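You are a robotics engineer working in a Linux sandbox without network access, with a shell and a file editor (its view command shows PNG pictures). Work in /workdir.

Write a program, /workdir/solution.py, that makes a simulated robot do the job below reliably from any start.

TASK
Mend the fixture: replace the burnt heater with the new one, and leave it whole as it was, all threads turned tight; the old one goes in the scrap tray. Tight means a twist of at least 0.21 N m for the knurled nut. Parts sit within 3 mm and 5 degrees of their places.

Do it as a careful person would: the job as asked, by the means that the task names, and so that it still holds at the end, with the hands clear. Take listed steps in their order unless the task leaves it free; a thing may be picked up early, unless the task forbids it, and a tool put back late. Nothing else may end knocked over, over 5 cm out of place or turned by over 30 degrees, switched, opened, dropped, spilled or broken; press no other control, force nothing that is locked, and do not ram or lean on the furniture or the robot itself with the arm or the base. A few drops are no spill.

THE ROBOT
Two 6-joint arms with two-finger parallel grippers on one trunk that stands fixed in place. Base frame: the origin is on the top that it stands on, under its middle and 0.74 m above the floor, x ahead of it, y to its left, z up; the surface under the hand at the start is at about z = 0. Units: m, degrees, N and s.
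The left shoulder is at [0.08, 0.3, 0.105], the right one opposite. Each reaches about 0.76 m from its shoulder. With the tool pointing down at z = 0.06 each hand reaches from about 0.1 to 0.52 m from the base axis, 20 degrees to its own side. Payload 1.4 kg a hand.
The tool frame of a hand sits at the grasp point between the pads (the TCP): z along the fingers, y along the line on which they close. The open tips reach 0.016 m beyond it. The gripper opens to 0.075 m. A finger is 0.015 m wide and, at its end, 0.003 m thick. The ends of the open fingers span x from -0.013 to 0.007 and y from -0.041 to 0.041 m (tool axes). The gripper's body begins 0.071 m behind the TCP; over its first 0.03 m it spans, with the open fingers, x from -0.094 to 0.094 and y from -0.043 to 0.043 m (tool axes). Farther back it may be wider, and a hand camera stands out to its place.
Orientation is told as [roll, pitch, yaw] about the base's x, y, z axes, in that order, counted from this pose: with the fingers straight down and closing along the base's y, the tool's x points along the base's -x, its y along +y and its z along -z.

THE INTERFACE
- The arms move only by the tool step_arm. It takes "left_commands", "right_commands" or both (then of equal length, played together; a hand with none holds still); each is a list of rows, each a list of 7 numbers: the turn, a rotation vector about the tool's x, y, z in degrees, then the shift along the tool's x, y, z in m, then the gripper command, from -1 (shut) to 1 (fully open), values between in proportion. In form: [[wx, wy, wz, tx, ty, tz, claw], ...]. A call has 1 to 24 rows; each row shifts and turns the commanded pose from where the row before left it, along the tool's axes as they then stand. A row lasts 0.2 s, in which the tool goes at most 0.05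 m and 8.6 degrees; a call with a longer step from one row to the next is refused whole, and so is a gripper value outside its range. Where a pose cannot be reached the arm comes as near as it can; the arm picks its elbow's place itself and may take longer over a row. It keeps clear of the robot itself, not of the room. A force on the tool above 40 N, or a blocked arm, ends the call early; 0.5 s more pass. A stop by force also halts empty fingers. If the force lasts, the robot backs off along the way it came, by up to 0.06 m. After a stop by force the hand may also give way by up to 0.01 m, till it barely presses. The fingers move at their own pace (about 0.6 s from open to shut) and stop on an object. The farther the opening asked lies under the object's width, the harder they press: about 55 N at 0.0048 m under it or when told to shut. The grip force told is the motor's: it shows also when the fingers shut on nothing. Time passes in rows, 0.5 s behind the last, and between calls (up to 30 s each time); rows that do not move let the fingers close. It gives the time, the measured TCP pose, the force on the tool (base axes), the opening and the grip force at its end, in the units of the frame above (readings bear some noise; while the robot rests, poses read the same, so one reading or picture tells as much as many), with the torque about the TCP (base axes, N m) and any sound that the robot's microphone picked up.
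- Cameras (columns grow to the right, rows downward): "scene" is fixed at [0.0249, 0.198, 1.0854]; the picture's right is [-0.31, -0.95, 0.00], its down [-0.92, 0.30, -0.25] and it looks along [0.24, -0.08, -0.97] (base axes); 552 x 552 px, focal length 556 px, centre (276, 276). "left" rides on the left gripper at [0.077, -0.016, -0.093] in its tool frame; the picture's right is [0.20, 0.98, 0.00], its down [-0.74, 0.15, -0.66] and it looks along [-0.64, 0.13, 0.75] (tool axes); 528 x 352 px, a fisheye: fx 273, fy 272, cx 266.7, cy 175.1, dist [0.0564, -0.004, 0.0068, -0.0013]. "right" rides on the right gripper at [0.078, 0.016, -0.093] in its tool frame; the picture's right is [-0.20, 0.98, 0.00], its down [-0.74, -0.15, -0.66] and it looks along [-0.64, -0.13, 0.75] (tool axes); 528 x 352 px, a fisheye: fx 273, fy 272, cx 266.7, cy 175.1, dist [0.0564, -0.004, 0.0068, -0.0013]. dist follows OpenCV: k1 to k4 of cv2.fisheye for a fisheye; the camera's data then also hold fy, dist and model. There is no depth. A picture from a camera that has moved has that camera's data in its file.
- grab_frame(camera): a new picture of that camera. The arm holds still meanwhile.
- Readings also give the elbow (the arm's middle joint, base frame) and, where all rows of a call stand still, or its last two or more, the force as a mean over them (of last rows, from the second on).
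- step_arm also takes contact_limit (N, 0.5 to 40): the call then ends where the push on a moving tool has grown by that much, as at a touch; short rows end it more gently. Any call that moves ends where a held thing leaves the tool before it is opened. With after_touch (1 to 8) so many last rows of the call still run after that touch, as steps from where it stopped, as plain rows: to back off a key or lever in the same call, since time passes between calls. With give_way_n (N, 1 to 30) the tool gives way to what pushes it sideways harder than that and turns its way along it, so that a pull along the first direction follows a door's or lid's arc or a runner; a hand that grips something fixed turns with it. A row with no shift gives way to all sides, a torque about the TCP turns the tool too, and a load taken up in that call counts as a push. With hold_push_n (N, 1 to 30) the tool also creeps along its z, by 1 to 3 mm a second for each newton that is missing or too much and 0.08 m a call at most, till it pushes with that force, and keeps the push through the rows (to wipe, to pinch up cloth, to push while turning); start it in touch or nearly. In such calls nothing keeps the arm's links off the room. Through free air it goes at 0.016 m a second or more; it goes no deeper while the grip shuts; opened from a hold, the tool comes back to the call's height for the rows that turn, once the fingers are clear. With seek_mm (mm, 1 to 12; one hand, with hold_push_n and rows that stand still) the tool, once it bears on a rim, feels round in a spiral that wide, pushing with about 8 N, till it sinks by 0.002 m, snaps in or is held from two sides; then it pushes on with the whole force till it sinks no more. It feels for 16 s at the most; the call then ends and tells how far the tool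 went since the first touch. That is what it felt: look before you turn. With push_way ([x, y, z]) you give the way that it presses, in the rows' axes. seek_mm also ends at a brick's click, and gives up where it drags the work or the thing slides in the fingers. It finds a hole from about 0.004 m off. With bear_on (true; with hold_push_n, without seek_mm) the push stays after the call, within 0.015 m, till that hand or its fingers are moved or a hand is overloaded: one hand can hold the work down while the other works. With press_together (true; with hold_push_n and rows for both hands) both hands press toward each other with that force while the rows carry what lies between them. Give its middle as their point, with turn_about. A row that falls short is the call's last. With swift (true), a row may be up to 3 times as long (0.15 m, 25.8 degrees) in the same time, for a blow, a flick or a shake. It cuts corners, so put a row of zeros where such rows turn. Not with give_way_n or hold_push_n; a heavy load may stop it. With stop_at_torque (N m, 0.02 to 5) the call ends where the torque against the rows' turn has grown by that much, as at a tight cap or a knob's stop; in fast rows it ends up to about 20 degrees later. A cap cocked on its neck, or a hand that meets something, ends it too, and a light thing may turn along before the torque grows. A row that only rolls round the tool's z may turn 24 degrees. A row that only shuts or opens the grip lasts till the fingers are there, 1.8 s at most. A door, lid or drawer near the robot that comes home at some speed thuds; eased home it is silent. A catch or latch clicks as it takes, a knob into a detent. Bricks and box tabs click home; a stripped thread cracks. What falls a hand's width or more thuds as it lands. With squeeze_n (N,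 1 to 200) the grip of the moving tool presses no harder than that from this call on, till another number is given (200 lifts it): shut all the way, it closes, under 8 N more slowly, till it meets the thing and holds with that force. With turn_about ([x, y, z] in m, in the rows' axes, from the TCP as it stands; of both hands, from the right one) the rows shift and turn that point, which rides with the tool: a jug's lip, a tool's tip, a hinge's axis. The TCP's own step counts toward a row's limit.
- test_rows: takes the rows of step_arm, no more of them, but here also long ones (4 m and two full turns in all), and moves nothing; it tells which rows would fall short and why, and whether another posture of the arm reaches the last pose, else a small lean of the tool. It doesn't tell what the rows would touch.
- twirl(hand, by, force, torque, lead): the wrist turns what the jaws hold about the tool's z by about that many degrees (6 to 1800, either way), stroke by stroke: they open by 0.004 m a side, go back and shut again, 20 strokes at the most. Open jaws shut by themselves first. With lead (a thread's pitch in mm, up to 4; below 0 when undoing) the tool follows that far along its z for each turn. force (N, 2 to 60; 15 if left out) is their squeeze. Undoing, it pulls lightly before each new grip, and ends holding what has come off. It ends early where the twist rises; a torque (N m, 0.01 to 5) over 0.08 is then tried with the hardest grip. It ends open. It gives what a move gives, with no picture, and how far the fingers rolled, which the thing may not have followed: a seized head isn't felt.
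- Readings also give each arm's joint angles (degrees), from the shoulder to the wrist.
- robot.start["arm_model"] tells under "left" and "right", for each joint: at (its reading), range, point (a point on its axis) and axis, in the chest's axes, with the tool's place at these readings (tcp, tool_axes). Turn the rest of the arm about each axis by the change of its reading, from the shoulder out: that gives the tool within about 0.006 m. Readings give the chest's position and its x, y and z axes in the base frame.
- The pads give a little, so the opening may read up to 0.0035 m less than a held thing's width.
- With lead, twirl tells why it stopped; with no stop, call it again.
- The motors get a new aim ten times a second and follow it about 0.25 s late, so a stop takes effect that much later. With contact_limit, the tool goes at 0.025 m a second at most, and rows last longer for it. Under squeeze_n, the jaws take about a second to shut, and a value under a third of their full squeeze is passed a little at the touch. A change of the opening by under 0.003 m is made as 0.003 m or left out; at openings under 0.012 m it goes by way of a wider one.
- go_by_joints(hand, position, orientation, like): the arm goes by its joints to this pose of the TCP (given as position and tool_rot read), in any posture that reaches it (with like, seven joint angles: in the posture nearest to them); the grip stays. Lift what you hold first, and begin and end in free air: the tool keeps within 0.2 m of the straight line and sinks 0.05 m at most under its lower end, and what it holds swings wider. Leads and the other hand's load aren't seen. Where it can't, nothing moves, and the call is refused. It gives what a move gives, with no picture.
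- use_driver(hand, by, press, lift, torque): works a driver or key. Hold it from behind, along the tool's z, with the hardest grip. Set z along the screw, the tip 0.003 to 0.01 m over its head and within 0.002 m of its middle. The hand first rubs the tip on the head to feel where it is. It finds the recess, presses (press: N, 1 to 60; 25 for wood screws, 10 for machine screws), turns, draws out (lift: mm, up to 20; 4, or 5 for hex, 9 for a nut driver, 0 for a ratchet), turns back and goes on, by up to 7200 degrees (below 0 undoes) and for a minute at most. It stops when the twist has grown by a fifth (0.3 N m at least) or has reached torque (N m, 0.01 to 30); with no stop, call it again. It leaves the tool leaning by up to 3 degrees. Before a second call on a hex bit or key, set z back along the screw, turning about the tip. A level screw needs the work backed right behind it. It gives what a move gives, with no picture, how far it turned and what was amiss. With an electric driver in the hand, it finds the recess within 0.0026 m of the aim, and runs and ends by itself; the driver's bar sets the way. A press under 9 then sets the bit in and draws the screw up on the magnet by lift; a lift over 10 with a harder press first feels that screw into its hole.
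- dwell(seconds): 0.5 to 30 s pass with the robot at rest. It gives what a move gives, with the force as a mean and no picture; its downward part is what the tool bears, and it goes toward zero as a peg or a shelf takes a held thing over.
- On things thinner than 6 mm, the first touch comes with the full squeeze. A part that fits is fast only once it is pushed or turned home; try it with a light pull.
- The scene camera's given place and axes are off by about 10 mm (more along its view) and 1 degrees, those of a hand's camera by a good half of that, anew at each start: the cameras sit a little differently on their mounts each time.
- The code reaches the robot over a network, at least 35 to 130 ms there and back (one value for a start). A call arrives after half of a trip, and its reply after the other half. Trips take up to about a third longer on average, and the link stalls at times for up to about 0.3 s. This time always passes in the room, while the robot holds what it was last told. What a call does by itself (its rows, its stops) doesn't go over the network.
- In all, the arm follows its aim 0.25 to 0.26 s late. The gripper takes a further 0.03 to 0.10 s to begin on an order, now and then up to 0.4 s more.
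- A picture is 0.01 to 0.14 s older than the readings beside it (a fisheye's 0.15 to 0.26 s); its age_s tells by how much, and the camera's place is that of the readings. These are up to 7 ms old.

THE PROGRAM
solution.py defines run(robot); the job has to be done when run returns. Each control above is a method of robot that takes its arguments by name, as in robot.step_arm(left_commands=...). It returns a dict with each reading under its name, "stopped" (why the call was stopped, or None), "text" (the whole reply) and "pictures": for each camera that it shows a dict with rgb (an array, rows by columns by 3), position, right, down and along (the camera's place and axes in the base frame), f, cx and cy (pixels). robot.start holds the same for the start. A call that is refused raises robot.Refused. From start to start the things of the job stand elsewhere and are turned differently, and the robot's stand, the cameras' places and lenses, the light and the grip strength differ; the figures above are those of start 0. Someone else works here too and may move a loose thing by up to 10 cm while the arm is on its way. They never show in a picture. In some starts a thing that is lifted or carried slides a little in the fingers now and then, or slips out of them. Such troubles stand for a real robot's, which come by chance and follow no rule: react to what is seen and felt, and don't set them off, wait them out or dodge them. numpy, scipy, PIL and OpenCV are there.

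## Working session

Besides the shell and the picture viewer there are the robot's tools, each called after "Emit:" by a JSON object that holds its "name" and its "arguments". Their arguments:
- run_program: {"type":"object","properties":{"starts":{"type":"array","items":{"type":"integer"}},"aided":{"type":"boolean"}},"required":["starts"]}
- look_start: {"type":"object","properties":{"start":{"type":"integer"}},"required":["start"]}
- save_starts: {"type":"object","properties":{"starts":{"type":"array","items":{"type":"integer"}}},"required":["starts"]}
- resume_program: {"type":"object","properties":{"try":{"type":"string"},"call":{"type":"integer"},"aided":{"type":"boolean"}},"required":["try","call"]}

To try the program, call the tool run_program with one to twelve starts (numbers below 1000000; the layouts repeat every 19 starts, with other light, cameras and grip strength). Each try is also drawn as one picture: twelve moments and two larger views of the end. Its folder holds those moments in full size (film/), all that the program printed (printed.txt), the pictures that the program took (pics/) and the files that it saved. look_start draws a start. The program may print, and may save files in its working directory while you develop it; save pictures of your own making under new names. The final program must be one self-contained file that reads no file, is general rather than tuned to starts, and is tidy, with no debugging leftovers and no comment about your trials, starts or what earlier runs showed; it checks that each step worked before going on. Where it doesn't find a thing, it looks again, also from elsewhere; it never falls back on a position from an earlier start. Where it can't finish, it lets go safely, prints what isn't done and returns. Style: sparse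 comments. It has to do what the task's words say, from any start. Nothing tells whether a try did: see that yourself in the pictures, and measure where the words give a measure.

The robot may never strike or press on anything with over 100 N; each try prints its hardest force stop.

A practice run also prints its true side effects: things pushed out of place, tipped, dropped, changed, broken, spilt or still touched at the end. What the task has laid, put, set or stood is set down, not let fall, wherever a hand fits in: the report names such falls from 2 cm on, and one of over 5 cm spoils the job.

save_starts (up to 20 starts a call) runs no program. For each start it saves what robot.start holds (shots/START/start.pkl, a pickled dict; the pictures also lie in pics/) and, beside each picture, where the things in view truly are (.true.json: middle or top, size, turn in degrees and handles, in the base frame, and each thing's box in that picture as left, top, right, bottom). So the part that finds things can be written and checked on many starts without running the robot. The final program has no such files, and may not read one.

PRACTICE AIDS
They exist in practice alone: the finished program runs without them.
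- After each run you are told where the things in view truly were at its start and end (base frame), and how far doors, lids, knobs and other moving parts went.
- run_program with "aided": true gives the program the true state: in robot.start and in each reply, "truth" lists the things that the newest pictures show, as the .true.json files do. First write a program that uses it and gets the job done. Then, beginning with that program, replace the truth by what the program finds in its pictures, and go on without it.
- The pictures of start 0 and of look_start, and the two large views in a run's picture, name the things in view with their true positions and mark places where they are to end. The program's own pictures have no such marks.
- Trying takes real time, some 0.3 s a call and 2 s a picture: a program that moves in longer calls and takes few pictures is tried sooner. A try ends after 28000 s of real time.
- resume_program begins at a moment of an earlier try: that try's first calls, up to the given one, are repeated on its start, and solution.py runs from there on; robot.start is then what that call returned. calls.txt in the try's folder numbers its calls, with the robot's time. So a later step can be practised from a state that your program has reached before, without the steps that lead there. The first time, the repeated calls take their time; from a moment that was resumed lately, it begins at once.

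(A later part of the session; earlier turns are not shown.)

```bash
cd /workdir && cat src/arm.py src/belief.py
```

```text
# Arms

TRAVEL = 0.16
WIDEST = 0.075
LIMIT_MARGIN = 1.7 * DEG
FRICTION = np.array([0.3, 0.2, 0.92, 0.68, 0.7, 0.52]) * DEG
SAG = np.array([0, -0.17, -0.15, 0, 0, 0]) * DEG
BACKLASH = np.array([0.18, 0.05, 0.04, 0.1, 0.13, 0.09]) * DEG
JERK = 0.12 * DEG
SUBSETS = [list(s) for n in range(1, 7) for s in itertools.combinations(range(6), n)]


def fingers(gap, eye_y):
    """The fingers' outline and bulk in the tool's frame, for a camera at that y."""
    shape = prism(oblong(76, 130, -31), -120, -57, "")
    for side in (-1, 1):
        def spot(x, y, z):
            return [x, side * (y + gap / MM / 2), z]

        near = [1, 0, 0]
        edges = line(spot(5.6, 3.2, 14.7), spot(5.6, 7.4, -9.2), near, near) + line(spot(5.6, 8.5, -12.4), spot(5.6, 22.9, -47.3), near, near)
        if gap / 2 - side * eye_y > 0.012:
            edges += line(spot(-9.8, -0.2, 11.9), spot(-44.6, 1.8, -27.4), near, near) + line(spot(4.9, 0.3, 16.4), spot(-7.2, -0.3, 14.2), near, near)
        shape += Shape(edges)
        slices = [[spot(x, y, z) for x in (5.6, far) for y in (0, out)] for z, far, out in ((16, -8, 3), (-10.5, -29, 7.7), (-49, -63, 23.7), (-90, -63, 25))]
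        shape += hull(slices[0] + slices[1]) + hull(slices[1] + slices[2] + slices[3])
    return shape


class Arm:
    """Moves one arm in joint space, making up for its friction and for the errors of its readings."""

    def __init__(self, robot, side):
        start = robot.start
        model = start["arm_model"][side]
        chest = pose(start["chest position"], np.transpose(start["chest axes"]))
        self.robot, self.name = robot, side
        self.used = [i for i, axis in enumerate(model["axis"]) if norm(axis) > 0.5]
        self.zero = np.array(model["at"])[self.used] * DEG
        self.low, self.high = np.array(model["range"])[self.used].T * DEG + [[LIMIT_MARGIN], [-LIMIT_MARGIN]]
        self.pivots = apply(chest, model["point"])[self.used]
        axes = np.array(model["axis"])[self.used] @ chest[:3, :3].T
        self.axes = axes / norm(axes, axis=1)[:, None]
        self.rest = chest @ pose(model["tcp"], np.transpose(model["tool_axes"]))
        self.base = self.pivots[0, :2]
        self.offset, self.drift = np.zeros(6), np.zeros(6)
        self.q, self.moved = self.zero, np.zeros(6)
        self.motor = self.aim = self.q
        self.opening, self.gap = WIDEST, start[side + "_finger_gap"]
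        self.mount = self.told_mount = inv(self.rest) @ Picture(start["pictures"][side]).pose
        self.ready = False

    def chain(self, q):
        """The tool's pose, and each joint's pivot and axis."""
        T, pivots, axes = np.eye(4), [], []
        for pivot, axis, angle in zip(self.pivots, self.axes, q - self.zero):
            pivots.append(T[:3, :3] @ pivot + T[:3, 3])
            axes.append(T[:3, :3] @ axis)
            R = turn(axis * angle)
            T[:3, 3] += T[:3, :3] @ (pivot - R @ pivot)
            T[:3, :3] = T[:3, :3] @ R
        return T @ self.rest, np.array(pivots), np.array(axes)

    def solve(self, goal, q, error=None):
        """Joint readings for a true pose; at a joint's limit the tool leans."""
        low, high = (self.low, self.high) if error is None else (-np.inf, np.inf)
        error = self.offset + self.drift if error is None else error
        weight = np.array([1, 1, 1, 0.01, 0.01, 0.01])
        for _ in range(40):
            T, pivots, axes = self.chain(q + error)
            miss = weight * np.r_[goal[:3, 3] - T[:3, 3], turn_of(goal @ inv(T))]
            J = (weight * np.c_[np.cross(axes, T[:3, 3] - pivots), axes]).T
            step, free = np.zeros(6), np.ones(6, bool)
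            for _ in range(3):
                A = J[:, free]
                step[free] = np.linalg.solve(A.T @ A + 1e-7 * np.eye(free.sum()), A.T @ (miss - J[:, ~free] @ step[~free]))
                step *= min(1, 0.3 / max(np.abs(step).max(), 1e-9))
                allowed = np.clip(q + step, low, high) - q
                blocked = np.abs(allowed - step) > 1e-9
                step, free = allowed, free & ~blocked
                if not blocked.any() or not free.any():
                    break
            q = q + step
            if np.abs(step).max() < 1e-5:
                break
        return q

    def tool(self, q=None):
        return self.chain((self.q if q is None else q) + self.offset + self.drift)[0]

    def camera(self):
        return self.tool() @ self.mount

    def sway(self, point):
        """How a point that rides on the camera moves with each unknown."""
        _, pivots, axes = self.chain(self.q + self.offset + self.drift)
        return np.tile(np.c_[np.cross(axes, point - pivots), axes].T, 2)

    def correct(self, change):
        self.offset, self.drift = self.offset + change[:6], self.drift + change[6:]

    def polar(self, T):
        """Bearing and distance from the arm's base, height, and the tool's yaw from that bearing."""
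        x, y = T[:2, 3] - self.base
        bearing = np.arctan2(y, x)
        return np.array([bearing, np.hypot(x, y), T[2, 3], wrap(yaw_of(T) - bearing)])

    def upright(self, bearing, distance, z, roll):
        return pose([*(self.base + distance * np.array([np.cos(bearing), np.sin(bearing)])), z], yaw=bearing + roll) @ FLIP

    def note(self, told, seed):
        """Takes in a reading of the tool's pose; each link trails its motor by the backlash."""
        self.motor = self.solve(told, seed, 0.0)
        q = np.clip(self.q, self.motor - BACKLASH, self.motor + BACKLASH)
        self.moved, self.q = self.moved + np.abs(q - self.q), q

    def band(self, q):
        """How far each joint's aim has to lead its motor before that moves."""
        return FRICTION + np.eye(6)[1] * 2.9 * DEG * self.polar(self.chain(q)[0])[1]

    def send(self, aims, hold=2, swift=False, **options):
        """Plays joint aims as rows; gives the reason if they were cut short."""
        rows, last, claw = [], self.chain(self.aim)[0], 2 * self.opening / WIDEST - 1
        for aim in aims:
            T = self.chain(aim)[0]
            shift, spin = np.split(nudge_of(inv(last) @ T), 2)
            n = int(max(norm(spin) / ((20 if swift else 8.3) * DEG), norm(shift) / 0.048)) + 1
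            rows += [np.r_[spin / n / DEG, shift / n @ turn(spin * i / n), claw] for i in range(n)]
            last, self.aim = T, aim
        rows += [np.r_[np.zeros(6), claw]] * hold
        for chunk in np.array_split(np.array(rows), (len(rows) + 23) // 24):
            reply = self.robot.step_arm(**{self.name + "_commands": chunk.tolist()}, swift=swift, **options)
            axes = Rotation.from_euler("xyz", reply[self.name + "_tool_rot"], degrees=True).as_matrix()
            self.note(pose(reply[self.name + "_position"], axes) @ FLIP, np.array(reply[self.name + "_joint angles"])[self.used] * DEG)
            self.gap = reply[self.name + "_finger_gap"]
            if reply["stopped"] or "out of reach" in reply["text"]:
                self.aim = self.motor
                return reply["stopped"] or "out of reach"
        return None

    def follow(self, path, free=True, gentle=False, **options):
        """Follows joint angles. In free air, where the motors come to rest tells where their aim is."""
        before, anchor, aim, way, aims = self.motor, self.q, self.aim, np.zeros(6), []
        for q in path:
            moves = np.abs(q - anchor) > 0.06 * DEG
            now = np.where(moves, np.sign(q - anchor), way)
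            self.q, way = np.where(now != way, anchor, self.q), now
            lead = way * (self.band(q) + BACKLASH) + SAG
            if gentle and not aims:
                aims.append(np.where(moves, anchor + lead, aim))
            aim, anchor = np.where(moves, q + lead, aim), np.where(moves, q, anchor)
            aims.append(aim)
        stop = self.send(aims, **options)
        if free and not stop:
            band, lag = self.band(self.q), self.aim - self.motor - SAG
            slid = (way != 0) & (np.abs(self.motor - before) > 0.08 * DEG)
            self.aim = self.motor + SAG + np.where(slid, 0.3 * lag + 0.7 * way * band, np.clip(lag, -1.2 * band, 1.2 * band))
        return stop

    def trace(self, goals):
        path = [self.q]
        for goal in goals:
            path.append(self.solve(goal, path[-1]))
        return path[1:]

    def move(self, goal, step=0.025, **options):
        """Goes in a straight line, slowing at the end."""
        start = self.tool()
        change = nudge_of(inv(start) @ goal)
        n = int(max(norm(change[:3]) / step, norm(change[3:]) / (7.5 * DEG))) + 1
        shares = [*np.arange(1, n) / n, 1 - 0.3 / n, 1]
        return self.follow(self.trace(start @ nudge(change * s) for s in shares), gentle=step < 0.015, **options)

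    def swing(self, goal):
        """Goes round the base to an upright pose."""
        start, end = self.polar(self.tool()), self.polar(goal)
        change = end - start
        n = int(max(norm(goal[:3, 3] - self.tool()[:3, 3]) / 0.035, abs(change[0] + change[3]) / (7.8 * DEG), abs(change[3]) / (12 * DEG))) + 1
        shares = [*np.arange(1, n) / n, 1 - 0.3 / n, 1]
        return self.follow(self.trace(self.upright(*(start + change * s)) for s in shares))

    def roll(self, place, roll, rise=0.0, **options):
        """Turns the upright tool about the plumb line through a place."""
        start = self.polar(place)
        start[3] = self.polar(self.tool())[3]
        change = np.array([0, 0, rise, roll - start[3]])
        n = int(abs(change[3]) / (15 * DEG)) + 1
        shares = [0.3 / n, *np.arange(1, n) / n, 1 - 0.3 / n, 1]
        return self.follow(self.trace(self.upright(*(start + change * s)) for s in shares), swift=True, **options)

    def settle(self, goal, weight=(1, 1, 0.5, 0.03, 0.03, 0.03), tries=4):
        """Trims the pose with those joints whose jerks cost the least."""
        goal = self.tool(self.solve(goal, self.q))
        for _ in range(tries):
            T = self.tool()
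            miss = np.r_[goal[:3, 3] - T[:3, 3], turn_of(goal @ inv(T))] * weight
            J = self.sway(T[:3, 3])[:, :6] * np.array(weight)[:, None]
            jerks = (JERK * norm(J, axis=0)) ** 2
            best, least = None, miss @ miss - (0.1 * MM) ** 2
            for subset in SUBSETS:
                change = np.zeros(6)
                change[subset] = np.linalg.lstsq(J[:, subset], miss, rcond=None)[0]
                change = np.clip(self.q + change, np.minimum(self.low, self.q), np.maximum(self.high, self.q)) - self.q
                cost = norm(miss - J @ change) ** 2 + 0.5 * jerks[subset].sum()
                if cost < least:
                    best, least = change, cost
            if best is None or self.follow([self.q + best], gentle=True):
                break

    def relax(self):
        self.send([self.motor + SAG])

    def grip(self, opening):
        self.opening = min(opening, WIDEST)
        self.send([], hold=1)

    def grab(self):
        picture = Picture(self.robot.grab_frame(camera=self.name)["pictures"][self.name])
        self.note(picture.pose @ inv(self.told_mount), self.motor)
        return picture

    def find_mount(self):
        """Finds where the camera really sits from how it sees the fingers."""
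        sights = []
        for opening in (0.015, 0.03, 0.055, WIDEST):
            self.grip(opening)
            sights.append((self.grab(), self.gap))
        nominal = inv(self.mount)
        for slack in (spread(7, 0.6), spread(1.5, 0.6)):
            shapes = [(picture, Shape(fingers(gap, self.mount[1, 3]).edges), Shape()) for picture, gap in sights]
            guess = inv(self.mount)
            guess[:3, :3] = nominal[:3, :3]
            fit = match(shapes, guess, slack)
            self.mount = inv(fit.view)
        return fit.found
# What is where

OFFSET_SPREAD = np.array([1.5, 1.5, 2, 2.5, 2.5, 2.5]) * DEG
DRIFT_SPREAD = np.array([0.25, 0.2, 0.25, 0.35, 0.35, 0.35]) * DEG
PLAY = np.array([0.1, 0.03, 0.05, 0.1, 0.15, 0.15]) * DEG


class Overview:
    name = "scene"

    def __init__(self, picture):
        self.pose = picture.pose

    def camera(self):
        return self.pose

    def sway(self, point):
        return np.block([[np.eye(3), np.cross(np.eye(3), point - self.pose[:3, 3]).T], [np.zeros((3, 3)), np.eye(3)]])

    def correct(self, change):
        self.pose = pose(self.pose[:3, 3] + change[:3], turn(change[3:]) @ self.pose[:3, :3])


class Belief:
    """A Kalman filter over the errors of the cameras' poses and the places of resting things."""

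    def __init__(self):
        self.slots, self.cov = {}, np.zeros((0, 0))

    def reset(self, owner, spreads):
        if owner not in self.slots:
            self.slots[owner] = len(self.cov) + np.arange(len(spreads))
            self.cov = np.pad(self.cov, (0, len(spreads)))
        slot = self.slots[owner]
        self.cov[slot, :] = self.cov[:, slot] = 0
        self.cov[slot, slot] = np.square(spreads)

    def age(self, arm):
        """Lets go of what was known of an arm's passing errors as it moves."""
        slot, keep = self.slots[arm][6:], np.exp(-norm(arm.moved) / (60 * DEG))
        self.cov[slot, :] *= keep
        self.cov[:, slot] *= keep
        self.cov[slot, slot] += (1 - keep**2) * DRIFT_SPREAD**2 + PLAY**2 * np.minimum(arm.moved / (0.3 * DEG), 1)
        arm.drift, arm.moved = arm.drift * keep, np.zeros(6)

    def expect(self, eye, thing):
        """The thing's pose in the camera's frame, its covariance, and how it hangs on the unknowns."""
        H = np.zeros((6, len(self.cov)))
        H[:, self.slots[eye]] = -np.kron(np.eye(2), thing.pose[:3, :3].T) @ eye.sway(thing.pose[:3, 3])
        H[[0, 1, 5], self.slots[thing]] = 1
        return inv(eye.camera()) @ thing.pose, H @ self.cov @ H.T + spread(0.1, 0.05), H

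    def update(self, eye, thing, fit):
        guess, slack, H = self.expect(eye, thing)
        gain = self.cov @ H.T @ np.linalg.inv(slack)
        change = gain @ nudge_of(inv(guess) @ fit.view)
        self.cov -= gain @ (slack - np.linalg.inv(np.linalg.inv(slack) + fit.info)) @ gain.T
        self.cov = (self.cov + self.cov.T) / 2
        for owner, slot in self.slots.items():
            owner.correct(change[slot])
```

```bash
cd /workdir && cat src/parts.py build.py devtop.py exp1.py dev.py
```

```text
# The parts, in mm; x runs along the bar


def base_shape():
    shape = box(210.5, 110, 0, 10.6, "t") + box(60, 60, 10.6, 24.3)
    for side in (-1, 1):
        shape += rod(13, 10.6, 70, "s", x=80 * side) + rod(12, 10.6, 44, "s", x=49 * side) + box(25, 20.5, 0, 14.3, "t", x=113 * side)
    return shape


class Thing:
    def __init__(self, name, shape, size, colour, period=180, seat=None, width=0, depth=0):
        self.name, self.shape, self.colour = name, shape, colour
        self.size, self.period = np.array(size) * MM, period * DEG
        self.seat = None if seat is None else pose(np.array(seat) * MM)
        self.width, self.depth = width * MM, depth * MM
        self.pose = None

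    def correct(self, change):
        self.pose = self.pose @ pose([*change[:2], 0], yaw=change[2])


def make_nut(side):
    return Thing("nut", rod(29.5, 14.3, 24) + rod(16, 0, 14.3, "sb"), (30, 30, 24), "dark", 0, (80 * side, 0, 85), 29.5, 17)


def make_heater(name, colour):
    return Thing(name, box(32, 32, 0, 28), (32, 32, 28), colour, 90, (0, 0, 18), 32, 17)


def make_bar():
    return Thing("bar", box(188, 25.7, 0, 12), (188, 26, 12), "blue", 180, (0, 0, 73), 26, 9)


def make_sink():
    return Thing("heat sink", box(111.5, 54, 0, 6) + box(77.5, 54, 6, 27, "s"), (112, 54, 27), "other", 180, (0, 0, 46), 54, 18)
import sys
parts=['geo','arm','parts','belief']
src='\n\n'.join(open(f'src/{p}.py').read() for p in parts)
for f in sys.argv[1:]: src+='\n\n'+open(f).read()
open('solution.py','w').write(src)
import pickle, time, sys, base64, zlib
np.set_printoptions(linewidth=200, suppress=True, precision=2)
LOG = []
class Spy:
    def __init__(s, robot):
        s.r = robot; s.n = 0; s.start = robot.start; s.Refused = robot.Refused; s.last = robot.start
    def __getattr__(s, k):
        f = getattr(s.r, k)
        def g(**kw):
            out = f(**kw); s.n += 1
            if 't' in out: s.last = out
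            LOG.append(('call', s.n, k, kw, {a: b for a, b in out.items() if a != 'pictures'}))
            if k == 'grab_frame': s.pic = out['pictures'][kw['camera']]; s.truth = out.get('truth')
            if out.get('stopped') or 'out of reach' in out['text']: print('  !', s.n, k, out.get('stopped'), [l[:200] for l in out['text'].split('\n') if 'reach' in l])
            return out
        return g
def dump():
    pickle.dump(LOG, open('log.pkl', 'wb'))
def run(robot):
    try: work(Spy(robot))
    finally: dump()
def work(robot):
    T={t['name']:t for t in robot.start['truth']}
    LOG.append(('start',{k:v for k,v in robot.start.items() if k!='pictures'}))
    fx=Thing('fixture',None,(210,110,109),'blue');fx.pose=pose([*T['load bar']['centre'][:2],0],yaw=T['load bar']['yaw']*DEG)
    nuts=[make_nut(-1),make_nut(1)];bar=make_bar();sink=make_sink();old=make_heater('old','dark')
    seated=[*nuts,bar,sink,old]
    B=Belief();a=Arm(robot,'left');B.reset(a,np.r_[OFFSET_SPREAD,DRIFT_SPREAD]);B.reset(fx,[.001,.001,.2*DEG])
    held=[]
    def look(tag=''):
        B.age(a);pic=a.grab();sh=base_shape()
        for p in seated: sh+=p.shape.moved(p.seat)
        scr=fingers(a.gap,a.mount[1,3]).bulk(.001)
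        for p,h in held: scr+=p.shape.bulk(.002).moved(h)
        scr=scr.moved(inv(a.mount))
        g,S,H=B.expect(a,fx);before=a.tool();t0=time.time()
        fit=match([(pic,sh,scr)],g,S)
        if fit.found>.35 and fit.length>40: B.update(a,fx,fit)
        d=a.tool()
        print(robot.n,tag,'found %.2f len %d'%(fit.found,fit.length),'moved',(d[:3,3]-before[:3,3])/MM,turn_of(d@inv(before))/DEG,'tool',apply(inv(fx.pose),d[:3,3])/MM,'%.1fs'%(time.time()-t0))
        LOG.append(('pic',robot.n,tag,dict(pic=robot.pic,q=a.q,gap=a.gap,mount=a.mount,view=fit.view,info=fit.info,tool=d,fx=fx.pose,seated=[p.name for p in seated],truth=robot.truth,held=[(p.name,h) for p,h in held])))
    def G(x,y,z,yaw): return fx.pose@pose(np.array([x,y,z])*MM,yaw=yaw*DEG)@FLIP
    def err(goal,tag=''): print('   ',tag,'err',(a.tool()[:3,3]-goal[:3,3])/MM,turn_of(a.tool()@inv(goal))/DEG,'gap',a.gap)
    a.move(at_height(a.tool(),TRAVEL))
    a.swing(a.upright(-10*DEG,.24,TRAVEL,-40*DEG))
    m0=a.mount;print('mount',a.find_mount(),nudge_of(a.mount@inv(m0))/np.r_[[MM]*3,[DEG]*3])
    a.swing(G(0,-20,160,90));look('first');look('again')
    a.swing(G(0,0,155,30));look('second')
    a.swing(G(0,0,150,90));look('third')
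    def park(p,xy,yaw):
        h=held[0][1];goal=pose([*xy,0],yaw=yaw)@inv(h)
        if p.name=='nut': goal=pose([*xy,goal[2,3]])@FLIP
        if a.move(at_height(a.tool(),TRAVEL),.008): raise Trouble
        look('lifted')
        a.swing(at_height(goal,TRAVEL));look('carried');a.move(raised(goal,.012));a.settle(raised(goal,.012));err(raised(goal,.012),'hover')
        a.move(raised(goal,-.004),.004,free=False);err(goal,'down')
        a.grip(p.width+.02);a.move(raised(goal,.03),.01);held.clear();a.grip(WIDEST);look('parked')
        a.move(at_height(goal,.09));look('parked');a.move(at_height(goal,TRAVEL));look('parked')
    for nut,x,xy in zip(nuts,(-80,80),((.27,.36),(.27,.43))):
        a.swing(G(x,0,155,70));look('over')
        a.move(G(x,0,130,70),.01);look('near');a.settle(G(x,0,130,70));err(G(x,0,130,70))
        a.grip(.044);a.move(G(x,0,108,70),.006);a.settle(G(x,0,108,70));look('at')
        done=0
        for k in range(30):
            z=108+done/360*1.2;P=G(x,0,z,0)
            a.roll(P,-115*DEG);err(a.upright(*a.polar(P)[:3],-115*DEG),'back')
            if k%3==0: look('stroke');print('      ',[(t['centre'],t['yaw']) for t in robot.truth if 'nut' in t['name']])
            a.grip(0);y0=a.polar(a.tool())[3];z0=a.tool()[2,3];h=inv(a.tool())@raised(fx.pose@nut.seat,(z-108)*MM)
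            a.roll(P,115*DEG,.001,free=False);done+=(a.polar(a.tool())[3]-y0)/DEG;err(a.upright(*a.polar(P)[:3],115*DEG),'turned %d'%done)
            z1=a.tool()[2,3];aim=a.aim;a.move(raised(a.tool(),.008),.004,free=False);rise=a.tool()[2,3]-z1;print('      rise',rise/MM)
            if rise>.005: break
            a.send([aim]);a.grip(.044)
        seated.remove(nut);held.append((nut,h));look('off')
        park(nut,xy,0*DEG)
    for p,xy,yaw in((bar,(.33,.42),0),(sink,(.22,.16),0),(old,(.214,-.025),0)):
        z=(p.seat[2,3]+p.size[2]-p.depth)/MM+16
        a.swing(G(0,0,155,90));look('bare');a.swing(G(0,0,155,0));look('over')
        a.grip(p.width+.02);a.move(G(0,0,z+25,0),.01);look('near');a.settle(G(0,0,z+25,0))
        a.move(G(0,0,z,0),.006);a.settle(G(0,0,z,0));look('at');a.settle(G(0,0,z,0));err(G(0,0,z,0));a.grip(0);err(G(0,0,z,0),'shut');a.relax()
        seated.remove(p);held.append((p,inv(G(0,0,z,0))@fx.pose@p.seat));look('held')
        for dz in(8,20,35): a.move(G(0,0,z+dz,0),.004,free=False);err(G(0,0,z+dz,0),'lift');look('lift')
        if p is bar: xy,yaw=(.36,.40),-90*DEG+20*DEG
        if p is sink: xy,yaw=(.235,.19),-90*DEG
        if p is old: held[0]=(p,raised(held[0][1],.004));yaw=-90*DEG
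        park(p,xy,yaw)
    for g in(G(0,0,155,90),G(0,0,150,0),G(0,-30,130,90),G(-60,0,135,60),G(60,0,135,90),G(0,-70,125,90)):
        a.move(at_height(a.tool(),TRAVEL));a.swing(at_height(g,TRAVEL));a.move(g);look('empty')
    a.move(at_height(a.tool(),TRAVEL))
import pickle,sys,os,glob,time
exec('\n\n'.join(open(f'src/{p}.py').read() for p in os.environ.get('PARTS','geo arm parts belief').split()))
from PIL import Image
np.set_printoptions(linewidth=200,suppress=True,precision=3)
def draw(pic,items,scale=3,crop=None):
    im=cv2.resize(pic.rgb,None,fx=scale,fy=scale,interpolation=cv2.INTER_CUBIC)
    for px,col in items:
        for u,v in (px+.5)*scale-.5:
            cv2.circle(im,(int(round(u*4)),int(round(v*4))),3,col,-1,shift=2)
    if crop: im=im[int(crop[1]*scale):int(crop[3]*scale),int(crop[0]*scale):int(crop[2]*scale)]
    return im
def sheet(ims,out='v/a.png',cols=3):
    h=max(i.shape[0] for i in ims);w=max(i.shape[1] for i in ims)
    M=np.zeros((h*((len(ims)+cols-1)//cols),w*cols,3),np.uint8)
    for k,i in enumerate(ims): M[h*(k//cols):h*(k//cols)+i.shape[0],w*(k%cols):w*(k%cols)+i.shape[1]]=i
    Image.fromarray(M).save(out)
def pics(run):
    return {l[1]:dict(l[3],tag=l[2],pic=Picture(l[3]['pic'])) for l in pickle.load(open(f'runs/{run}/log.pkl','rb')) if l[0]=='pic'}
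```

```bash
cd /workdir && ls runs runs/009_start0 start0/pics shots/0 shots/0/pics; cat shots/0/pics/000_scene.true.json; cat fit2.py fit3.py bundle.py mont.py; cat runs/009_start0/printed.txt | head -150
```

```text
runs:
002_start0
003_start0
004_start1
004_start5
005_start1
005_start5
006_start0
006_start13
006_start5
006_start8
007_start0
008_start0
009_start0

runs/009_start0:
calls.txt
film
film.png
log.pkl
pics
printed.txt
solution.py

shots/0:
pics
start.pkl

shots/0/pics:
000_left.json
000_left.png
000_left.true.json
000_right.json
000_right.png
000_right.true.json
000_scene.json
000_scene.png
000_scene.true.json

start0/pics:
000_left.json
000_left.png
000_right.json
000_right.png
000_scene.json
000_scene.png
{"time_s": 0.0, "things": [{"name": "new heater", "centre": [0.244, -0.161, 0.014], "size": [0.032, 0.032, 0.028], "yaw": -27.0, "tilt": 0, "foot_top_z": [0.0, 0.028], "box": [393, 243, 413, 264]}, {"name": "sample heat sink", "centre": [0.35, 0.15, 0.059], "size": [0.112, 0.054, 0.027], "yaw": -90.0, "tilt": 0, "foot_top_z": [0.046, 0.073], "box": [209, 222, 272, 265]}, {"name": "load bar", "centre": [0.35, 0.15, 0.079], "size": [0.188, 0.026, 0.012], "yaw": -90.0, "tilt": 0, "foot_top_z": [0.073, 0.085], "box": [192, 222, 288, 260]}, {"name": "knurled nut", "centre": [0.35, 0.23, 0.097], "size": [0.03, 0.03, 0.024], "yaw": -90.0, "tilt": 0, "foot_top_z": [0.085, 0.109], "box": [189, 239, 206, 256]}, {"name": "knurled nut", "centre": [0.35, 0.07, 0.097], "size": [0.03, 0.03, 0.024], "yaw": -90.0, "tilt": 0, "foot_top_z": [0.085, 0.109], "box": [272, 215, 288, 232]}, {"name": "mend scrap", "top": [0.214, -0.025, 0.004], "size": [0.124, 0.094], "yaw": 80.0}, {"name": "fixture leaflet", "centre": [0.57, 0.286, 0.133], "size": [0.42, 0.193, 0.265], "yaw":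 -94.0, "tilt": 0, "foot_top_z": [0.0, 0.265], "box": [0, 54, 257, 238]}, {"name": "wipe carton", "centre": [0.615, -0.29, 0.055], "size": [0.2, 0.15, 0.11], "yaw": -94.0, "tilt": 0, "foot_top_z": [0.0, 0.11], "box": [346, 18, 460, 125]}, {"name": "scrap tray", "centre": [0.214, -0.025, 0.014], "size": [0.13, 0.1, 0.028], "yaw": 80.0, "tilt": 0, "foot_top_z": [0.0, 0.028], "box": [309, 258, 382, 316]}, {"name": "solder spool", "centre": [0.64, 0.64, 0.02], "size": [0.054, 0.054, 0.04], "yaw": -70.0, "tilt": 0, "foot_top_z": [0.0, 0.04]}]}from bundle import *
G=dict(pl=210.3,pw=110.1,ph=10.6,bl=60.1,bh=24.3,pk=36.6,post=13,pz=67.1,postx=80,stud=8,sz=95.1,sp=12,spz=44.1,spx=49,pin=4.5,pinz=57.1,cx=113,cl=25,cw=20.5,ch=14.3,ring=18,ring2=12.1,
 nd=29.5,hz=99.3,hub=16,nz=109.05,bw=25.7,bL=188.1,hole=9.5,sl=111.5,sw=54.1,sb=52.1,fl=80,pad=26.1,sh=6.5,hw=32,bt=85.05,st=73,ht=46.05)
G={k:v+.0137*i%.031 for i,(k,v) in enumerate(G.items())}
def build(G,key):
    g=type('g',(),G)
    S=prism(oblong(g.pl,g.pw),0,g.ph,'t')+prism(oblong(g.bl,g.bl),g.ph,g.bh)+mark(oblong(g.pk,g.pk),g.bh)+mark(circle(g.ring2),18)
    for s in(-1,1):
        x=g.postx*s
        S+=prism(circle(g.post,x),g.ph,g.pz,'st')+prism(circle(g.stud,x),g.pz,g.sz,'st')+prism(circle(g.sp,g.spx*s),g.ph,g.spz,'st')+prism(circle(g.pin,g.spx*s),g.spz,g.pinz,'st')+prism(oblong(g.cl,g.cw,g.cx*s),0,g.ch,'t')
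        if key.count('nut')==2 or key.count('nut')==1 and s>0: S+=prism(circle(g.nd,x),g.hz,g.nz)+prism(circle(g.hub,x),g.bt,g.hz,'sb')
        if 'bar' in key: S+=mark(circle(g.hole,x),g.bt)
        if 'heat sink' in key: S+=mark(circle(g.sh,g.spx*s),g.sb)
    if 'bar' in key: S+=prism(oblong(g.bL,g.bw),g.st,g.bt)
    if 'heat sink' in key: S+=prism(oblong(g.sl,g.sw),g.ht,g.sb)+prism(oblong(g.fl,g.sw),g.sb,g.st,'s')+mark(oblong(g.fl,g.pad),g.st)
    if 'old' in key: S+=prism(oblong(g.hw,g.hw),18,g.ht,'ts')
    return S
P=pics('009_start0')
L={k:dict(l,V=l['view'],key=tuple(l['seated']),scr=fingers(l['gap'],l['mount'][1,3]).bulk(.001).moved(inv(l['mount']))) for k,l in P.items() if not l['held'] and l['tag'] not in('stroke','again') and (l['tag']!='parked' or k in(298,300,302))}
G=bundle(build,G,[k for k in G if k not in('postx','nz')],list(L.values()),(4,3,3,2,2,2))
show(build,G,[L[k] for k in(208,256,304,361,309,261)])
pickle.dump(G,open('G.pkl','wb'))
from bundle import *
G=dict(post=14.1,bx=117.2,bd=10.1,bz=20.1,cx=112.8,cl=24.8,cw=20.3,ch=15.3,pz=67.6)
def hexa(d,x,ph): a=np.arange(6)*np.pi/3+ph*DEG;return np.c_[np.cos(a),np.sin(a)]*d/2+[x,0]
def build(G,key):
    g=type('g',(),G)
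    S=prism(oblong(209.3,109.1),0,11.6,'t')+prism(oblong(60,60),11.6,25.9)+mark(oblong(36.9,36.9),25.9)
    for s in(-1,1):
        x=80*s
        S+=prism(hexa(g.post,x,PH),11.6,g.pz,'st')+prism(circle(7.7,x),67.6,95.7,'st')+prism(circle(12,49*s),11.6,44.2,'st')+prism(circle(4.7,49*s),44.2,57.5,'st')+prism(oblong(g.cl,g.cw,g.cx*s),0,g.ch,'t')+prism(hexa(g.bd,g.bx*s,PH2),15,g.bz,'t')
    if 'old' in key: S+=prism(oblong(31.8,31.8),18,46,'ts')
    return S
P=pics('009_start0')
for PH,PH2 in((0,0),(30,30)):
  L={k:dict(l,V=l['view'],key=tuple(l['seated']),scr=fingers(l['gap'],l['mount'][1,3]).bulk(.001).moved(inv(l['mount']))) for k,l in P.items() if not l['held'] and k>=298 and k not in(345,347,349)}
  bundle(build,G,list(G),list(L.values()),(4,3,2,2))
from dev import *
def bundle(build,G,free,L,reaches=(4,3,2,2,2)):
    """L: dicts with pic,V,scr,key ; build(G,key)->Shape"""
    G=dict(G)
    for reach in reaches:
        SS={}
        for key in {l['key'] for l in L}:
            S=build(G,key);SS[key]=S,np.stack([(build({**G,k:G[k]+1e-5},key).points-S.points)/1e-5 for k in free],2)
        rows=[]
        for l in L:
            S,dP=SS[l['key']];pic,V=l['pic'],l['V'];idx=S.showing(pic,V,l['scr'])
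            if len(idx)<10: continue
            loc=S.points[idx];pts=apply(V,loc)
            px,n,w=pic.outline(pts,S.steps[idx]@V[:3,:3].T);off,st=pic.edges_near(px,n,reach)
            pull=np.stack([((pic.project(pts+1e-5*a)-px)*n).sum(1) for a in V[:3,:3].T],1)/1e-5
            rows.append([l,np.c_[pull,np.cross(loc,pull)],np.einsum('ni,nik->nk',pull,dP[idx]),off,st,w,np.zeros(6)])
        g=np.zeros(len(free))
        for sp in np.geomspace(reach/2,.5,5):
            H=np.eye(len(free))*.5;b=np.zeros(len(free));tmp=[];tot=0;cnt=0
            for l,J,K,off,st,w,c in rows:
                miss=off-(J@c+K@g)[:,None];m=st*np.exp(-.5*(miss/sp)**2);sh=m/(m.sum(1,keepdims=True)+.15)*w[:,None]/sp**2
                W=sh.sum(1);y=(sh*off).sum(1);A=np.linalg.inv(J.T@(J*W[:,None])+l.get('prior',np.eye(6)*1e4));B=J.T@(K*W[:,None])
                H+=K.T@(K*W[:,None])-B.T@A@B;b+=K.T@y-B.T@A@(J.T@y);tmp.append((A,B,J.T@y));tot+=m.max(1)@w;cnt+=w.sum()
            g=np.linalg.solve(H,b)
            for r,(A,B,y) in zip(rows,tmp): r[6]=A@(y-B@g)
        for r in rows: r[0]['V']=r[0]['V']@nudge(r[6])
        for k,d in zip(free,g): G[k]+=d
        print(round(tot/cnt,3),{k:round(float(G[k]),2) for k in free})
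    print('sd',dict(zip(free,np.sqrt(np.diag(np.linalg.inv(H))).round(2).tolist())))
    return G
def show(build,G,L,scale=3,crop=(80,0,440,230),cols=2):
    ims=[]
    for l in L:
        S=build(G,l['key']);idx=S.showing(l['pic'],l['V'],l['scr']);ims.append(draw(l['pic'],[(l['pic'].project(apply(l['V'],S.points[idx])),(255,255,0))],scale,crop))
    sheet(ims,cols=cols)
import sys,glob
from PIL import Image,ImageDraw
def mont(files,out,cols=3,scale=1):
    ims=[Image.open(f).convert('RGB') for f in files]
    w=int(max(i.width for i in ims)*scale);h=int(max(i.height for i in ims)*scale)
    M=Image.new('RGB',(w*cols,h*((len(ims)+cols-1)//cols)))
    for i,(f,im) in enumerate(zip(files,ims)):
        im=im.resize((int(im.width*scale),int(im.height*scale)),Image.LANCZOS)
        ImageDraw.Draw(im).text((3,3),f.split('/')[-1],fill=(255,255,0))
        M.paste(im,(w*(i%cols),h*(i//cols)))
    M.save(out)
if __name__=='__main__':
    mont(sys.argv[4:],sys.argv[1],int(sys.argv[2]),float(sys.argv[3]))
mount 0.8421066604824584 [ 6.23  0.71  0.94 -0.19  0.07 -0.01]
12 first found 0.74 len 547 moved [-0.99 -0.08  1.04] [-1.62  2.01  1.74] tool [  0.06 -21.64 158.98] 0.5s
13 again found 0.74 len 547 moved [-0.01 -0.07  0.01] [0.   0.01 0.02] tool [  0.19 -21.61 159.03] 0.0s
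15 second found 0.67 len 489 moved [-1.95  0.39 -1.42] [0.42 0.36 0.18] tool [ -0.39  -1.13 153.75] 0.3s
17 third found 0.74 len 583 moved [ 0.69 -0.72  0.85] [-0.29 -0.13 -0.15] tool [  2.21   1.23 152.88] 0.3s
19 over found 0.72 len 563 moved [ 0.13 -0.42  1.32] [-0.15 -0.15  0.15] tool [-80.96   0.03 156.47] 0.3s
21 near found 0.73 len 610 moved [-0.18  0.4   0.39] [-0.01  0.   -0.02] tool [-79.91  -0.48 129.89] 0.1s
     err [ 0.52 -0.1   0.04] [-0.31  0.06  0.08] gap 0.0748
32 at found 0.70 len 672 moved [-0.13  0.67 -0.42] [-0.01  0.03  0.04] tool [-80.47  -0.73 107.75] 0.1s
    back err [-1.26 -1.53 -0.25] [-0.19  0.18  0.05] gap 0.0437
34 stroke found 0.69 len 420 moved [-2.26  2.52 -0.25] [ 0.27 -0.18 -0.01] tool [-79.33  -1.02 107.64] 0.3s
       [([0.35, 0.23, 0.097], -90.0), ([0.35, 0.07, 0.097], -90.0)]
    turned 227 err [-3.65  2.86 -1.86] [ 0.59  0.36 -1.86] gap 0.0288
      rise -0.08276919179281417
    back err [-0.99  0.05  0.06] [-0.32  0.19  0.21] gap 0.0437
    turned 456 err [-2.6   2.82 -0.98] [ 1.02  0.37 -1.35] gap 0.029
      rise 0.44278779167489235
    back err [-0.19 -0.22  0.47] [-0.16  0.07  0.21] gap 0.044
    turned 684 err [-2.8   2.82 -0.74] [ 1.01  0.36 -1.55] gap 0.029
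      rise 0.16176158612350722
    back err [-0.48 -1.18 -0.98] [ 0.1   0.23 -0.29] gap 0.044
53 stroke found 0.61 len 420 moved [-1.74  1.7   0.62] [ 0.21 -0.26 -0.05] tool [-77.63   0.9  110.39] 0.3s
       [([0.35, 0.23, 0.099], -123.0), ([0.35, 0.07, 0.097], -90.0)]
    turned 911 err [-3.66  3.11 -1.69] [ 0.94  0.37 -2.05] gap 0.0288
      rise 0.060080743998505715
    back err [-0.49 -1.    0.27] [-0.37  0.1   0.19] gap 0.0438
    turned 1139 err [-3.33  3.14 -1.01] [ 1.63  0.63 -1.56] gap 0.0286
      rise 0.12066868140141185
    back err [0.1  0.14 0.87] [ 0.34  0.03 -0.21] gap 0.0435
    turned 1368 err [-3.14  1.48 -0.4 ] [ 0.31  0.06 -1.75] gap 0.0287
      rise 0.260888961885572
    back err [-0.41  0.78 -0.16] [-0.09  0.13  0.3 ] gap 0.0435
72 stroke found 0.60 len 411 moved [-0.72  0.85  0.6 ] [ 0.1  -0.27 -0.03] tool [-79.57   1.31 112.9 ] 0.2s
       [([0.35, 0.23, 0.102], -156.0), ([0.35, 0.07, 0.097], -90.0)]
    turned 1595 err [-2.83  1.51 -1.89] [ 0.83  0.13 -2.34] gap 0.0288
      rise 0.40995151121885065
    back err [ 0.02 -0.16  0.43] [ 0.12  0.05 -0.2 ] gap 0.0438
    turned 1824 err [-2.43  1.03 -0.83] [ 0.46 -0.02 -1.95] gap 0.029
      rise 0.4830965934854853
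    back err [0.13 0.13 0.06] [-0.  -0.1 -0.1] gap 0.044
    turned 2052 err [-2.54  1.04 -1.02] [ 0.74  0.14 -1.75] gap 0.0288
      rise 0.17410447638058213
    back err [ 0.23 -0.96 -0.97] [-0.09  0.1  -0.1 ] gap 0.044
91 stroke found 0.60 len 414 moved [-0.86  0.73  0.63] [ 0.2  -0.17 -0.06] tool [-78.05   1.43 114.65] 0.3s
       [([0.35, 0.23, 0.104], 172.0), ([0.35, 0.07, 0.097], -90.0)]
    turned 2282 err [ 0.38 -0.93  1.5 ] [-0.04 -0.02 -0.28] gap 0.0286
      rise 8.56081318049208
95 off found 0.71 len 279 moved [ 3.2  -0.08  2.03] [-0.44 -0.6   0.26] tool [-77.1    3.29 127.3 ] 0.3s
97 lifted found 0.72 len 244 moved [0.55 0.   0.91] [-0.06 -0.16 -0.04] tool [-76.7    3.   159.36] 0.1s
99 carried found 0.71 len 319 moved [ 1.43 -1.62  1.66] [-0.59 -0.51  0.31] tool [-210.78  -78.15  162.51] 0.3s
    hover err [-0.08  0.05  0.42] [0.41 0.17 0.21] gap 0.0286
    down err [-1.48 -0.67  0.16] [ 0.04  0.22 -0.11] gap 0.0286
108 parked found 0.63 len 231 moved [ 1.02 -0.26  1.01] [-0.34 -0.24 -0.08] tool [-211.19  -78.65   53.23] 0.3s
110 parked found 0.69 len 289 moved [0.5  0.17 0.04] [-0.09 -0.09  0.16] tool [-211.4   -78.99   90.85] 0.1s
112 parked found 0.70 len 326 moved [ 0.99 -0.96  0.83] [-0.27 -0.33  0.05] tool [-211.    -78.71  159.9 ] 0.1s
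114 over found 0.71 len 529 moved [-0.37 -0.5  -3.11] [ 0.44  0.34 -0.28] tool [ 80.61  -2.12 150.  ] 0.3s
116 near found 0.72 len 612 moved [ 0.52  0.88 -0.35] [0.09 0.08 0.19] tool [ 79.12   2.03 129.93] 0.1s
     err [ 0.31  0.08 -0.07] [-0.62  0.71  0.37] gap 0.0746
125 at found 0.71 len 651 moved [ 0.42  0.32 -1.27] [ 0.11  0.09 -0.08] tool [ 79.3   -0.1  107.42] 0.1s
    back err [ 1.39 -1.57  0.15] [ 0.03 -0.33  0.09] gap 0.0435
127 stroke found 0.64 len 455 moved [-1.91  2.42 -3.4 ] [0.74 0.13 0.23] tool [ 80.59   1.36 108.66] 0.3s
       [([0.269, 0.36, 0.012], -59.0), ([0.35, 0.07, 0.097], -90.0)]
    turned 228 err [-1.84  1.29 -1.39] [ 0.07  0.13 -1.36] gap 0.0288
      rise -0.005697371204593793
    back err [ 0.65 -0.96  0.8 ] [-0.26 -0.19  0.2 ] gap 0.044
    turned 457 err [-1.45  1.87 -0.57] [ 0.15  0.01 -1.3 ] gap 0.029
      rise 0.3805430718325925
    back err [ 0.74 -0.65 -0.95] [-0.09 -0.11 -0.09] gap 0.044
    turned 685 err [-1.27  1.74 -2.01] [ 0.28  0.18 -1.4 ] gap 0.029
      rise 0.5297509382136828
    back err [-0.35 -0.37  0.19] [-0.09 -0.11  0.01] gap 0.044
146 stroke found 0.57 len 446 moved [-1.25  1.92 -3.14] [0.58 0.21 0.16] tool [ 82.23   1.27 111.75] 0.2s
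       [([0.269, 0.36, 0.012], -59.0), ([0.35, 0.07, 0.099], -130.0)]
    turned 914 err [-1.26  1.81 -0.14] [ 0.25  0.01 -1.57] gap 0.029
      rise 0.2890380469711129
    back err [-1.12 -1.08  0.22] [-0.25  0.43  0.11] gap 0.044
    turned 1143 err [-0.94  3.24 -0.94] [ 0.56 -0.05 -0.94] gap 0.0288
      rise -0.13958430321583948
    back err [-1.01 -0.78  0.33] [-0.17  0.24  0.01] gap 0.0438
    turned 1372 err [-0.94  3.23 -0.8 ] [ 0.56 -0.05 -0.94] gap 0.0286
      rise 0.08543678979475167
    back err [0.19 0.3  0.56] [-0.05  0.2  -0.09] gap 0.0445
165 stroke found 0.56 len 442 moved [-1.01  1.8  -2.82] [0.67 0.11 0.12] tool [ 81.6    1.53 113.67] 0.3s
       [([0.269, 0.36, 0.012], -59.0), ([0.35, 0.07, 0.102], -162.0)]
    turned 1601 err [-1.4   2.05 -1.03] [ 0.43 -0.03 -1.01] gap 0.0287
      rise 0.2399106111366789
    back err [ 0.52  0.85 -0.35] [0.09 0.11 0.06] gap 0.0437
    turned 1830 err [-1.98  0.93 -1.37] [ 0.17  0.14 -0.88] gap 0.0288
      rise 0.30156205268212777
    back err [-1.14 -0.25  0.42] [-0.26 -0.29  0.14] gap 0.044
    turned 2059 err [-1.71  2.81 -0.95] [ 0.63  0.   -1.29] gap 0.029
      rise 0.8912504166081608
    back err [-0.89  1.55 -1.47] [0.32 0.1  0.06] gap 0.044
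184 stroke found 0.56 len 439 moved [-0.43  1.58 -2.62] [0.58 0.05 0.15] tool [ 80.48   0.73 114.17] 0.2s
       [([0.269, 0.36, 0.012], -59.0), ([0.35, 0.07, 0.104], 166.0)]
    turned 2289 err [-0.93  0.28  0.69] [-0.05  0.58 -0.17] gap 0.0288
      rise 9.018964329571263
188 off found 0.75 len 219 moved [ 1.45 -0.76 -0.49] [-0.08 -0.19  0.08] tool [ 83.09  -1.76 127.53] 0.2s
190 lifted found 0.72 len 224 moved [ 0.03 -0.17  0.74] [-0.09 -0.05  0.01] tool [ 83.49  -3.14 157.65] 0.1s
192 carried found 0.71 len 212 moved [ 1.96 -1.32  2.33] [-0.49 -0.9   0.12] tool [-283.51  -77.65  165.32] 0.3s
    hover err [ 0.33 -0.7  -0.58] [-0.25 -0.1  -0.14] gap 0.0288
    down err [-1.18 -0.97  1.15] [-0.18 -0.    0.15] gap 0.0288
202 parked found 0.72 len 71 moved [ 2.08 -0.44  0.63] [-0.39 -0.67 -0.08] tool [-282.87  -77.65   53.5 ] 0.3s
204 parked found 0.71 len 141 moved [ 0.45 -0.01  0.57] [-0.2  -0.22 -0.  ] tool [-280.63  -75.85   92.06] 0.1s
206 parked found 0.72 len 217 moved [ 0.79 -0.37  0.88] [-0.2  -0.35  0.08] tool [-281.65  -77.52  160.47] 0.1s
208 bare found 0.77 len 506 moved [ 0.27 -0.53 -0.46] [-0.14  0.2  -0.1 ] tool [  3.    -3.81 152.66] 0.3s
210 over found 0.76 len 322 moved [-1.44  0.62 -1.06] [0.58 0.2  0.08] tool [ -3.26   2.09 155.47] 0.3s
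213 near found 0.80 len 337 moved [ 0.33  0.04 -0.49] [ 0.18 -0.09 -0.03] tool [  1.16   2.62 117.78] 0.1s
223 at found 0.73 len 354 moved [ 0.05  0.28 -0.84] [-0.05  0.15 -0.02] tool [ 0.64  1.98 91.81] 0.1s
     err [ 0.99 -0.12 -0.77] [ 0.24 -0.15  0.18] gap 0.0459
    shut err [-1.38  0.95 -0.52] [0.57 0.33 0.38] gap 0.0253
230 held found 0.77 len 147 moved [-0.05  0.03  0.52] [ 0.05 -0.01  0.06] tool [-0.11 -0.31 92.9 ] 0.1s
    lift err [-1.26  0.69 -2.86] [-0.05  0.77  0.29] gap 0.0253
232 lift found 0.81 len 133 moved [ 0.42 -0.06 -0.26] [ 0.05 -0.04 -0.06] tool [ 0.5   0.47 97.9 ] 0.0s
    lift err [-0.59  0.56 -1.57] [-0.04  0.66  0.1 ] gap 0.0253
234 lift found 0.82 len 125 moved [-0.24  0.2  -0.61] [0.12 0.12 0.06] tool [  0.25   0.64 111.41] 0.0s
    lift err [-0.55  1.01 -2.49] [0.16 0.68 0.21] gap 0.0253
236 lift found 0.82 len 118 moved [-0.04 -0.27  0.48] [-0.02 -0.04 -0.02] tool [  0.34   0.54 125.94] 0.0s
238 lifted found 0.73 len 70 moved [ 0.11 -0.43  0.04] [-0.09 -0.03  0.04] tool [  1.73   2.23 157.83] 0.1s
240 carried found 0.73 len 154 moved [ 0.71 -1.81  0.74] [-0.59 -0.34 -0.04] tool [-252.59   10.43  162.  ] 0.1s
    hover err [ 0.06 -0.6  -0.17] [0.   0.01 0.03] gap 0.0253
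    down err [ 0.08  1.06 -0.4 ] [ 0.47  0.26 -0.16] gap 0.0253
250 parked found 0.87 len 18 moved [0. 0. 0.] [0. 0. 0.] tool [-252.44   15.73   55.1 ] 0.1s
252 parked found 0.73 len 47 moved [0.7  0.31 1.32] [-0.15 -0.35  0.18] tool [-252.05   14.51   95.13] 0.1s
254 parked found 0.75 len 80 moved [ 0.66 -0.12  1.25] [-0.22 -0.41  0.07] tool [-251.41   13.61  159.06] 0.1s
256 bare found 0.74 len 352 moved [ 0.33 -0.6  -0.44] [ 0.01 -0.06 -0.08] tool [  0.9   -0.53 152.2 ] 0.3s
258 over found 0.67 len 221 moved [-1.18  0.03 -0.9 ] [ 0.6   0.19 -0.06] tool [  0.36   0.11 155.66] 0.3s
261 near found 0.66 len 224 moved [0.32 1.44 0.22] [0.31 0.05 0.07] tool [ 1.72  1.88 95.9 ] 0.3s
271 at found 0.70 len 198 moved [ 0.06  0.67 -0.81] [ 0.15  0.19 -0.06] tool [ 0.27  0.4  71.03] 0.2s
     err [ 0.18  0.28 -0.04] [-0.74 -0.27 -0.3 ] gap 0.075
    shut err [-0.16  0.74 -0.14] [-0.68 -0.19 -0.19] gap 0.0538
278 held found 0.90 len 90 moved [-0.33  0.25  0.02] [0.02 0.07 0.06] tool [-0.16  0.25 71.02] 0.1s
    lift err [-1.65  0.72 -6.62] [0.24 0.8  0.13] gap 0.0538
280 lift found 0.90 len 89 moved [ 0.83 -0.26 -0.15] [-0.08 -0.18  0.06] tool [ 1.06  0.17 72.73] 0.1s
    lift err [-1.52  0.4  -6.61] [ 0.48  1.08 -0.16] gap 0.0538
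282 lift found 0.92 len 79 moved [-0.06 -0.12 -0.5 ] [-0.01  0.03  0.1 ] tool [ 0.87 -0.05 84.96] 0.1s
    lift err [-1.25  0.08 -6.35] [0.43 1.   0.05] gap 0.0538
284 lift found 0.94 len 61 moved [-0.06 -0.07  0.06] [-0.02  0.    0.03] tool [  0.94  -0.07 100.65] 0.1s
286 lifted found 0.94 len 53 moved [-0.36 -0.42  0.77] [-0.09 -0.05 -0.03] tool [  2.65   0.54 155.66] 0.1s
288 carried found 0.71 len 230 moved [-0.88 -0.03 -1.01] [0.14 0.25 0.04] tool [ -40.76 -117.29  157.93] 0.2s
    hover err [-0.64  0.14  0.15] [ 0.24  0.05 -0.6 ] gap 0.0538
    down err [-0.47 -0.04  1.59] [ 0.03 -0.12 -0.33] gap 0.0538
298 parked found 0.67 len 295 moved [-0.77  2.07 -1.79] [0.42 0.13 0.23] tool [ -42.56 -112.44   57.89] 0.3s
300 parked found 0.70 len 317 moved [-0.65 -0.07 -0.11] [ 0.07  0.06 -0.12] tool [ -38.85 -113.76   92.79] 0.1s
302 parked found 0.75 len 293 moved [-0.5  -0.64  0.18] [-0.01 -0.03 -0.17] tool [ -38.69 -111.95  160.5 ] 0.1s
304 bare found 0.77 len 351 moved [ 0.87 -0.36  0.65] [-0.02 -0.35 -0.03] tool [  0.75   0.97 157.06] 0.3s
306 over found 0.79 len 277 moved [-1.23  0.68 -0.71] [ 0.52  0.19 -0.02] tool [ -1.63   0.55 155.11] 0.3s
309 near found 0.74 len 347 moved [ 0.58  1.79 -0.33] [ 0.24 -0.04  0.08] tool [ 0.2   1.76 69.18] 0.3s
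319 at found 0.71 len 374 moved [-0.16  1.13 -1.41] [ 0.15  0.22 -0.04] tool [ 1.27  1.51 44.81] 0.1s
     err [-0.43  0.48 -1.13] [-0.22 -0.02 -0.02] gap 0.0517
```

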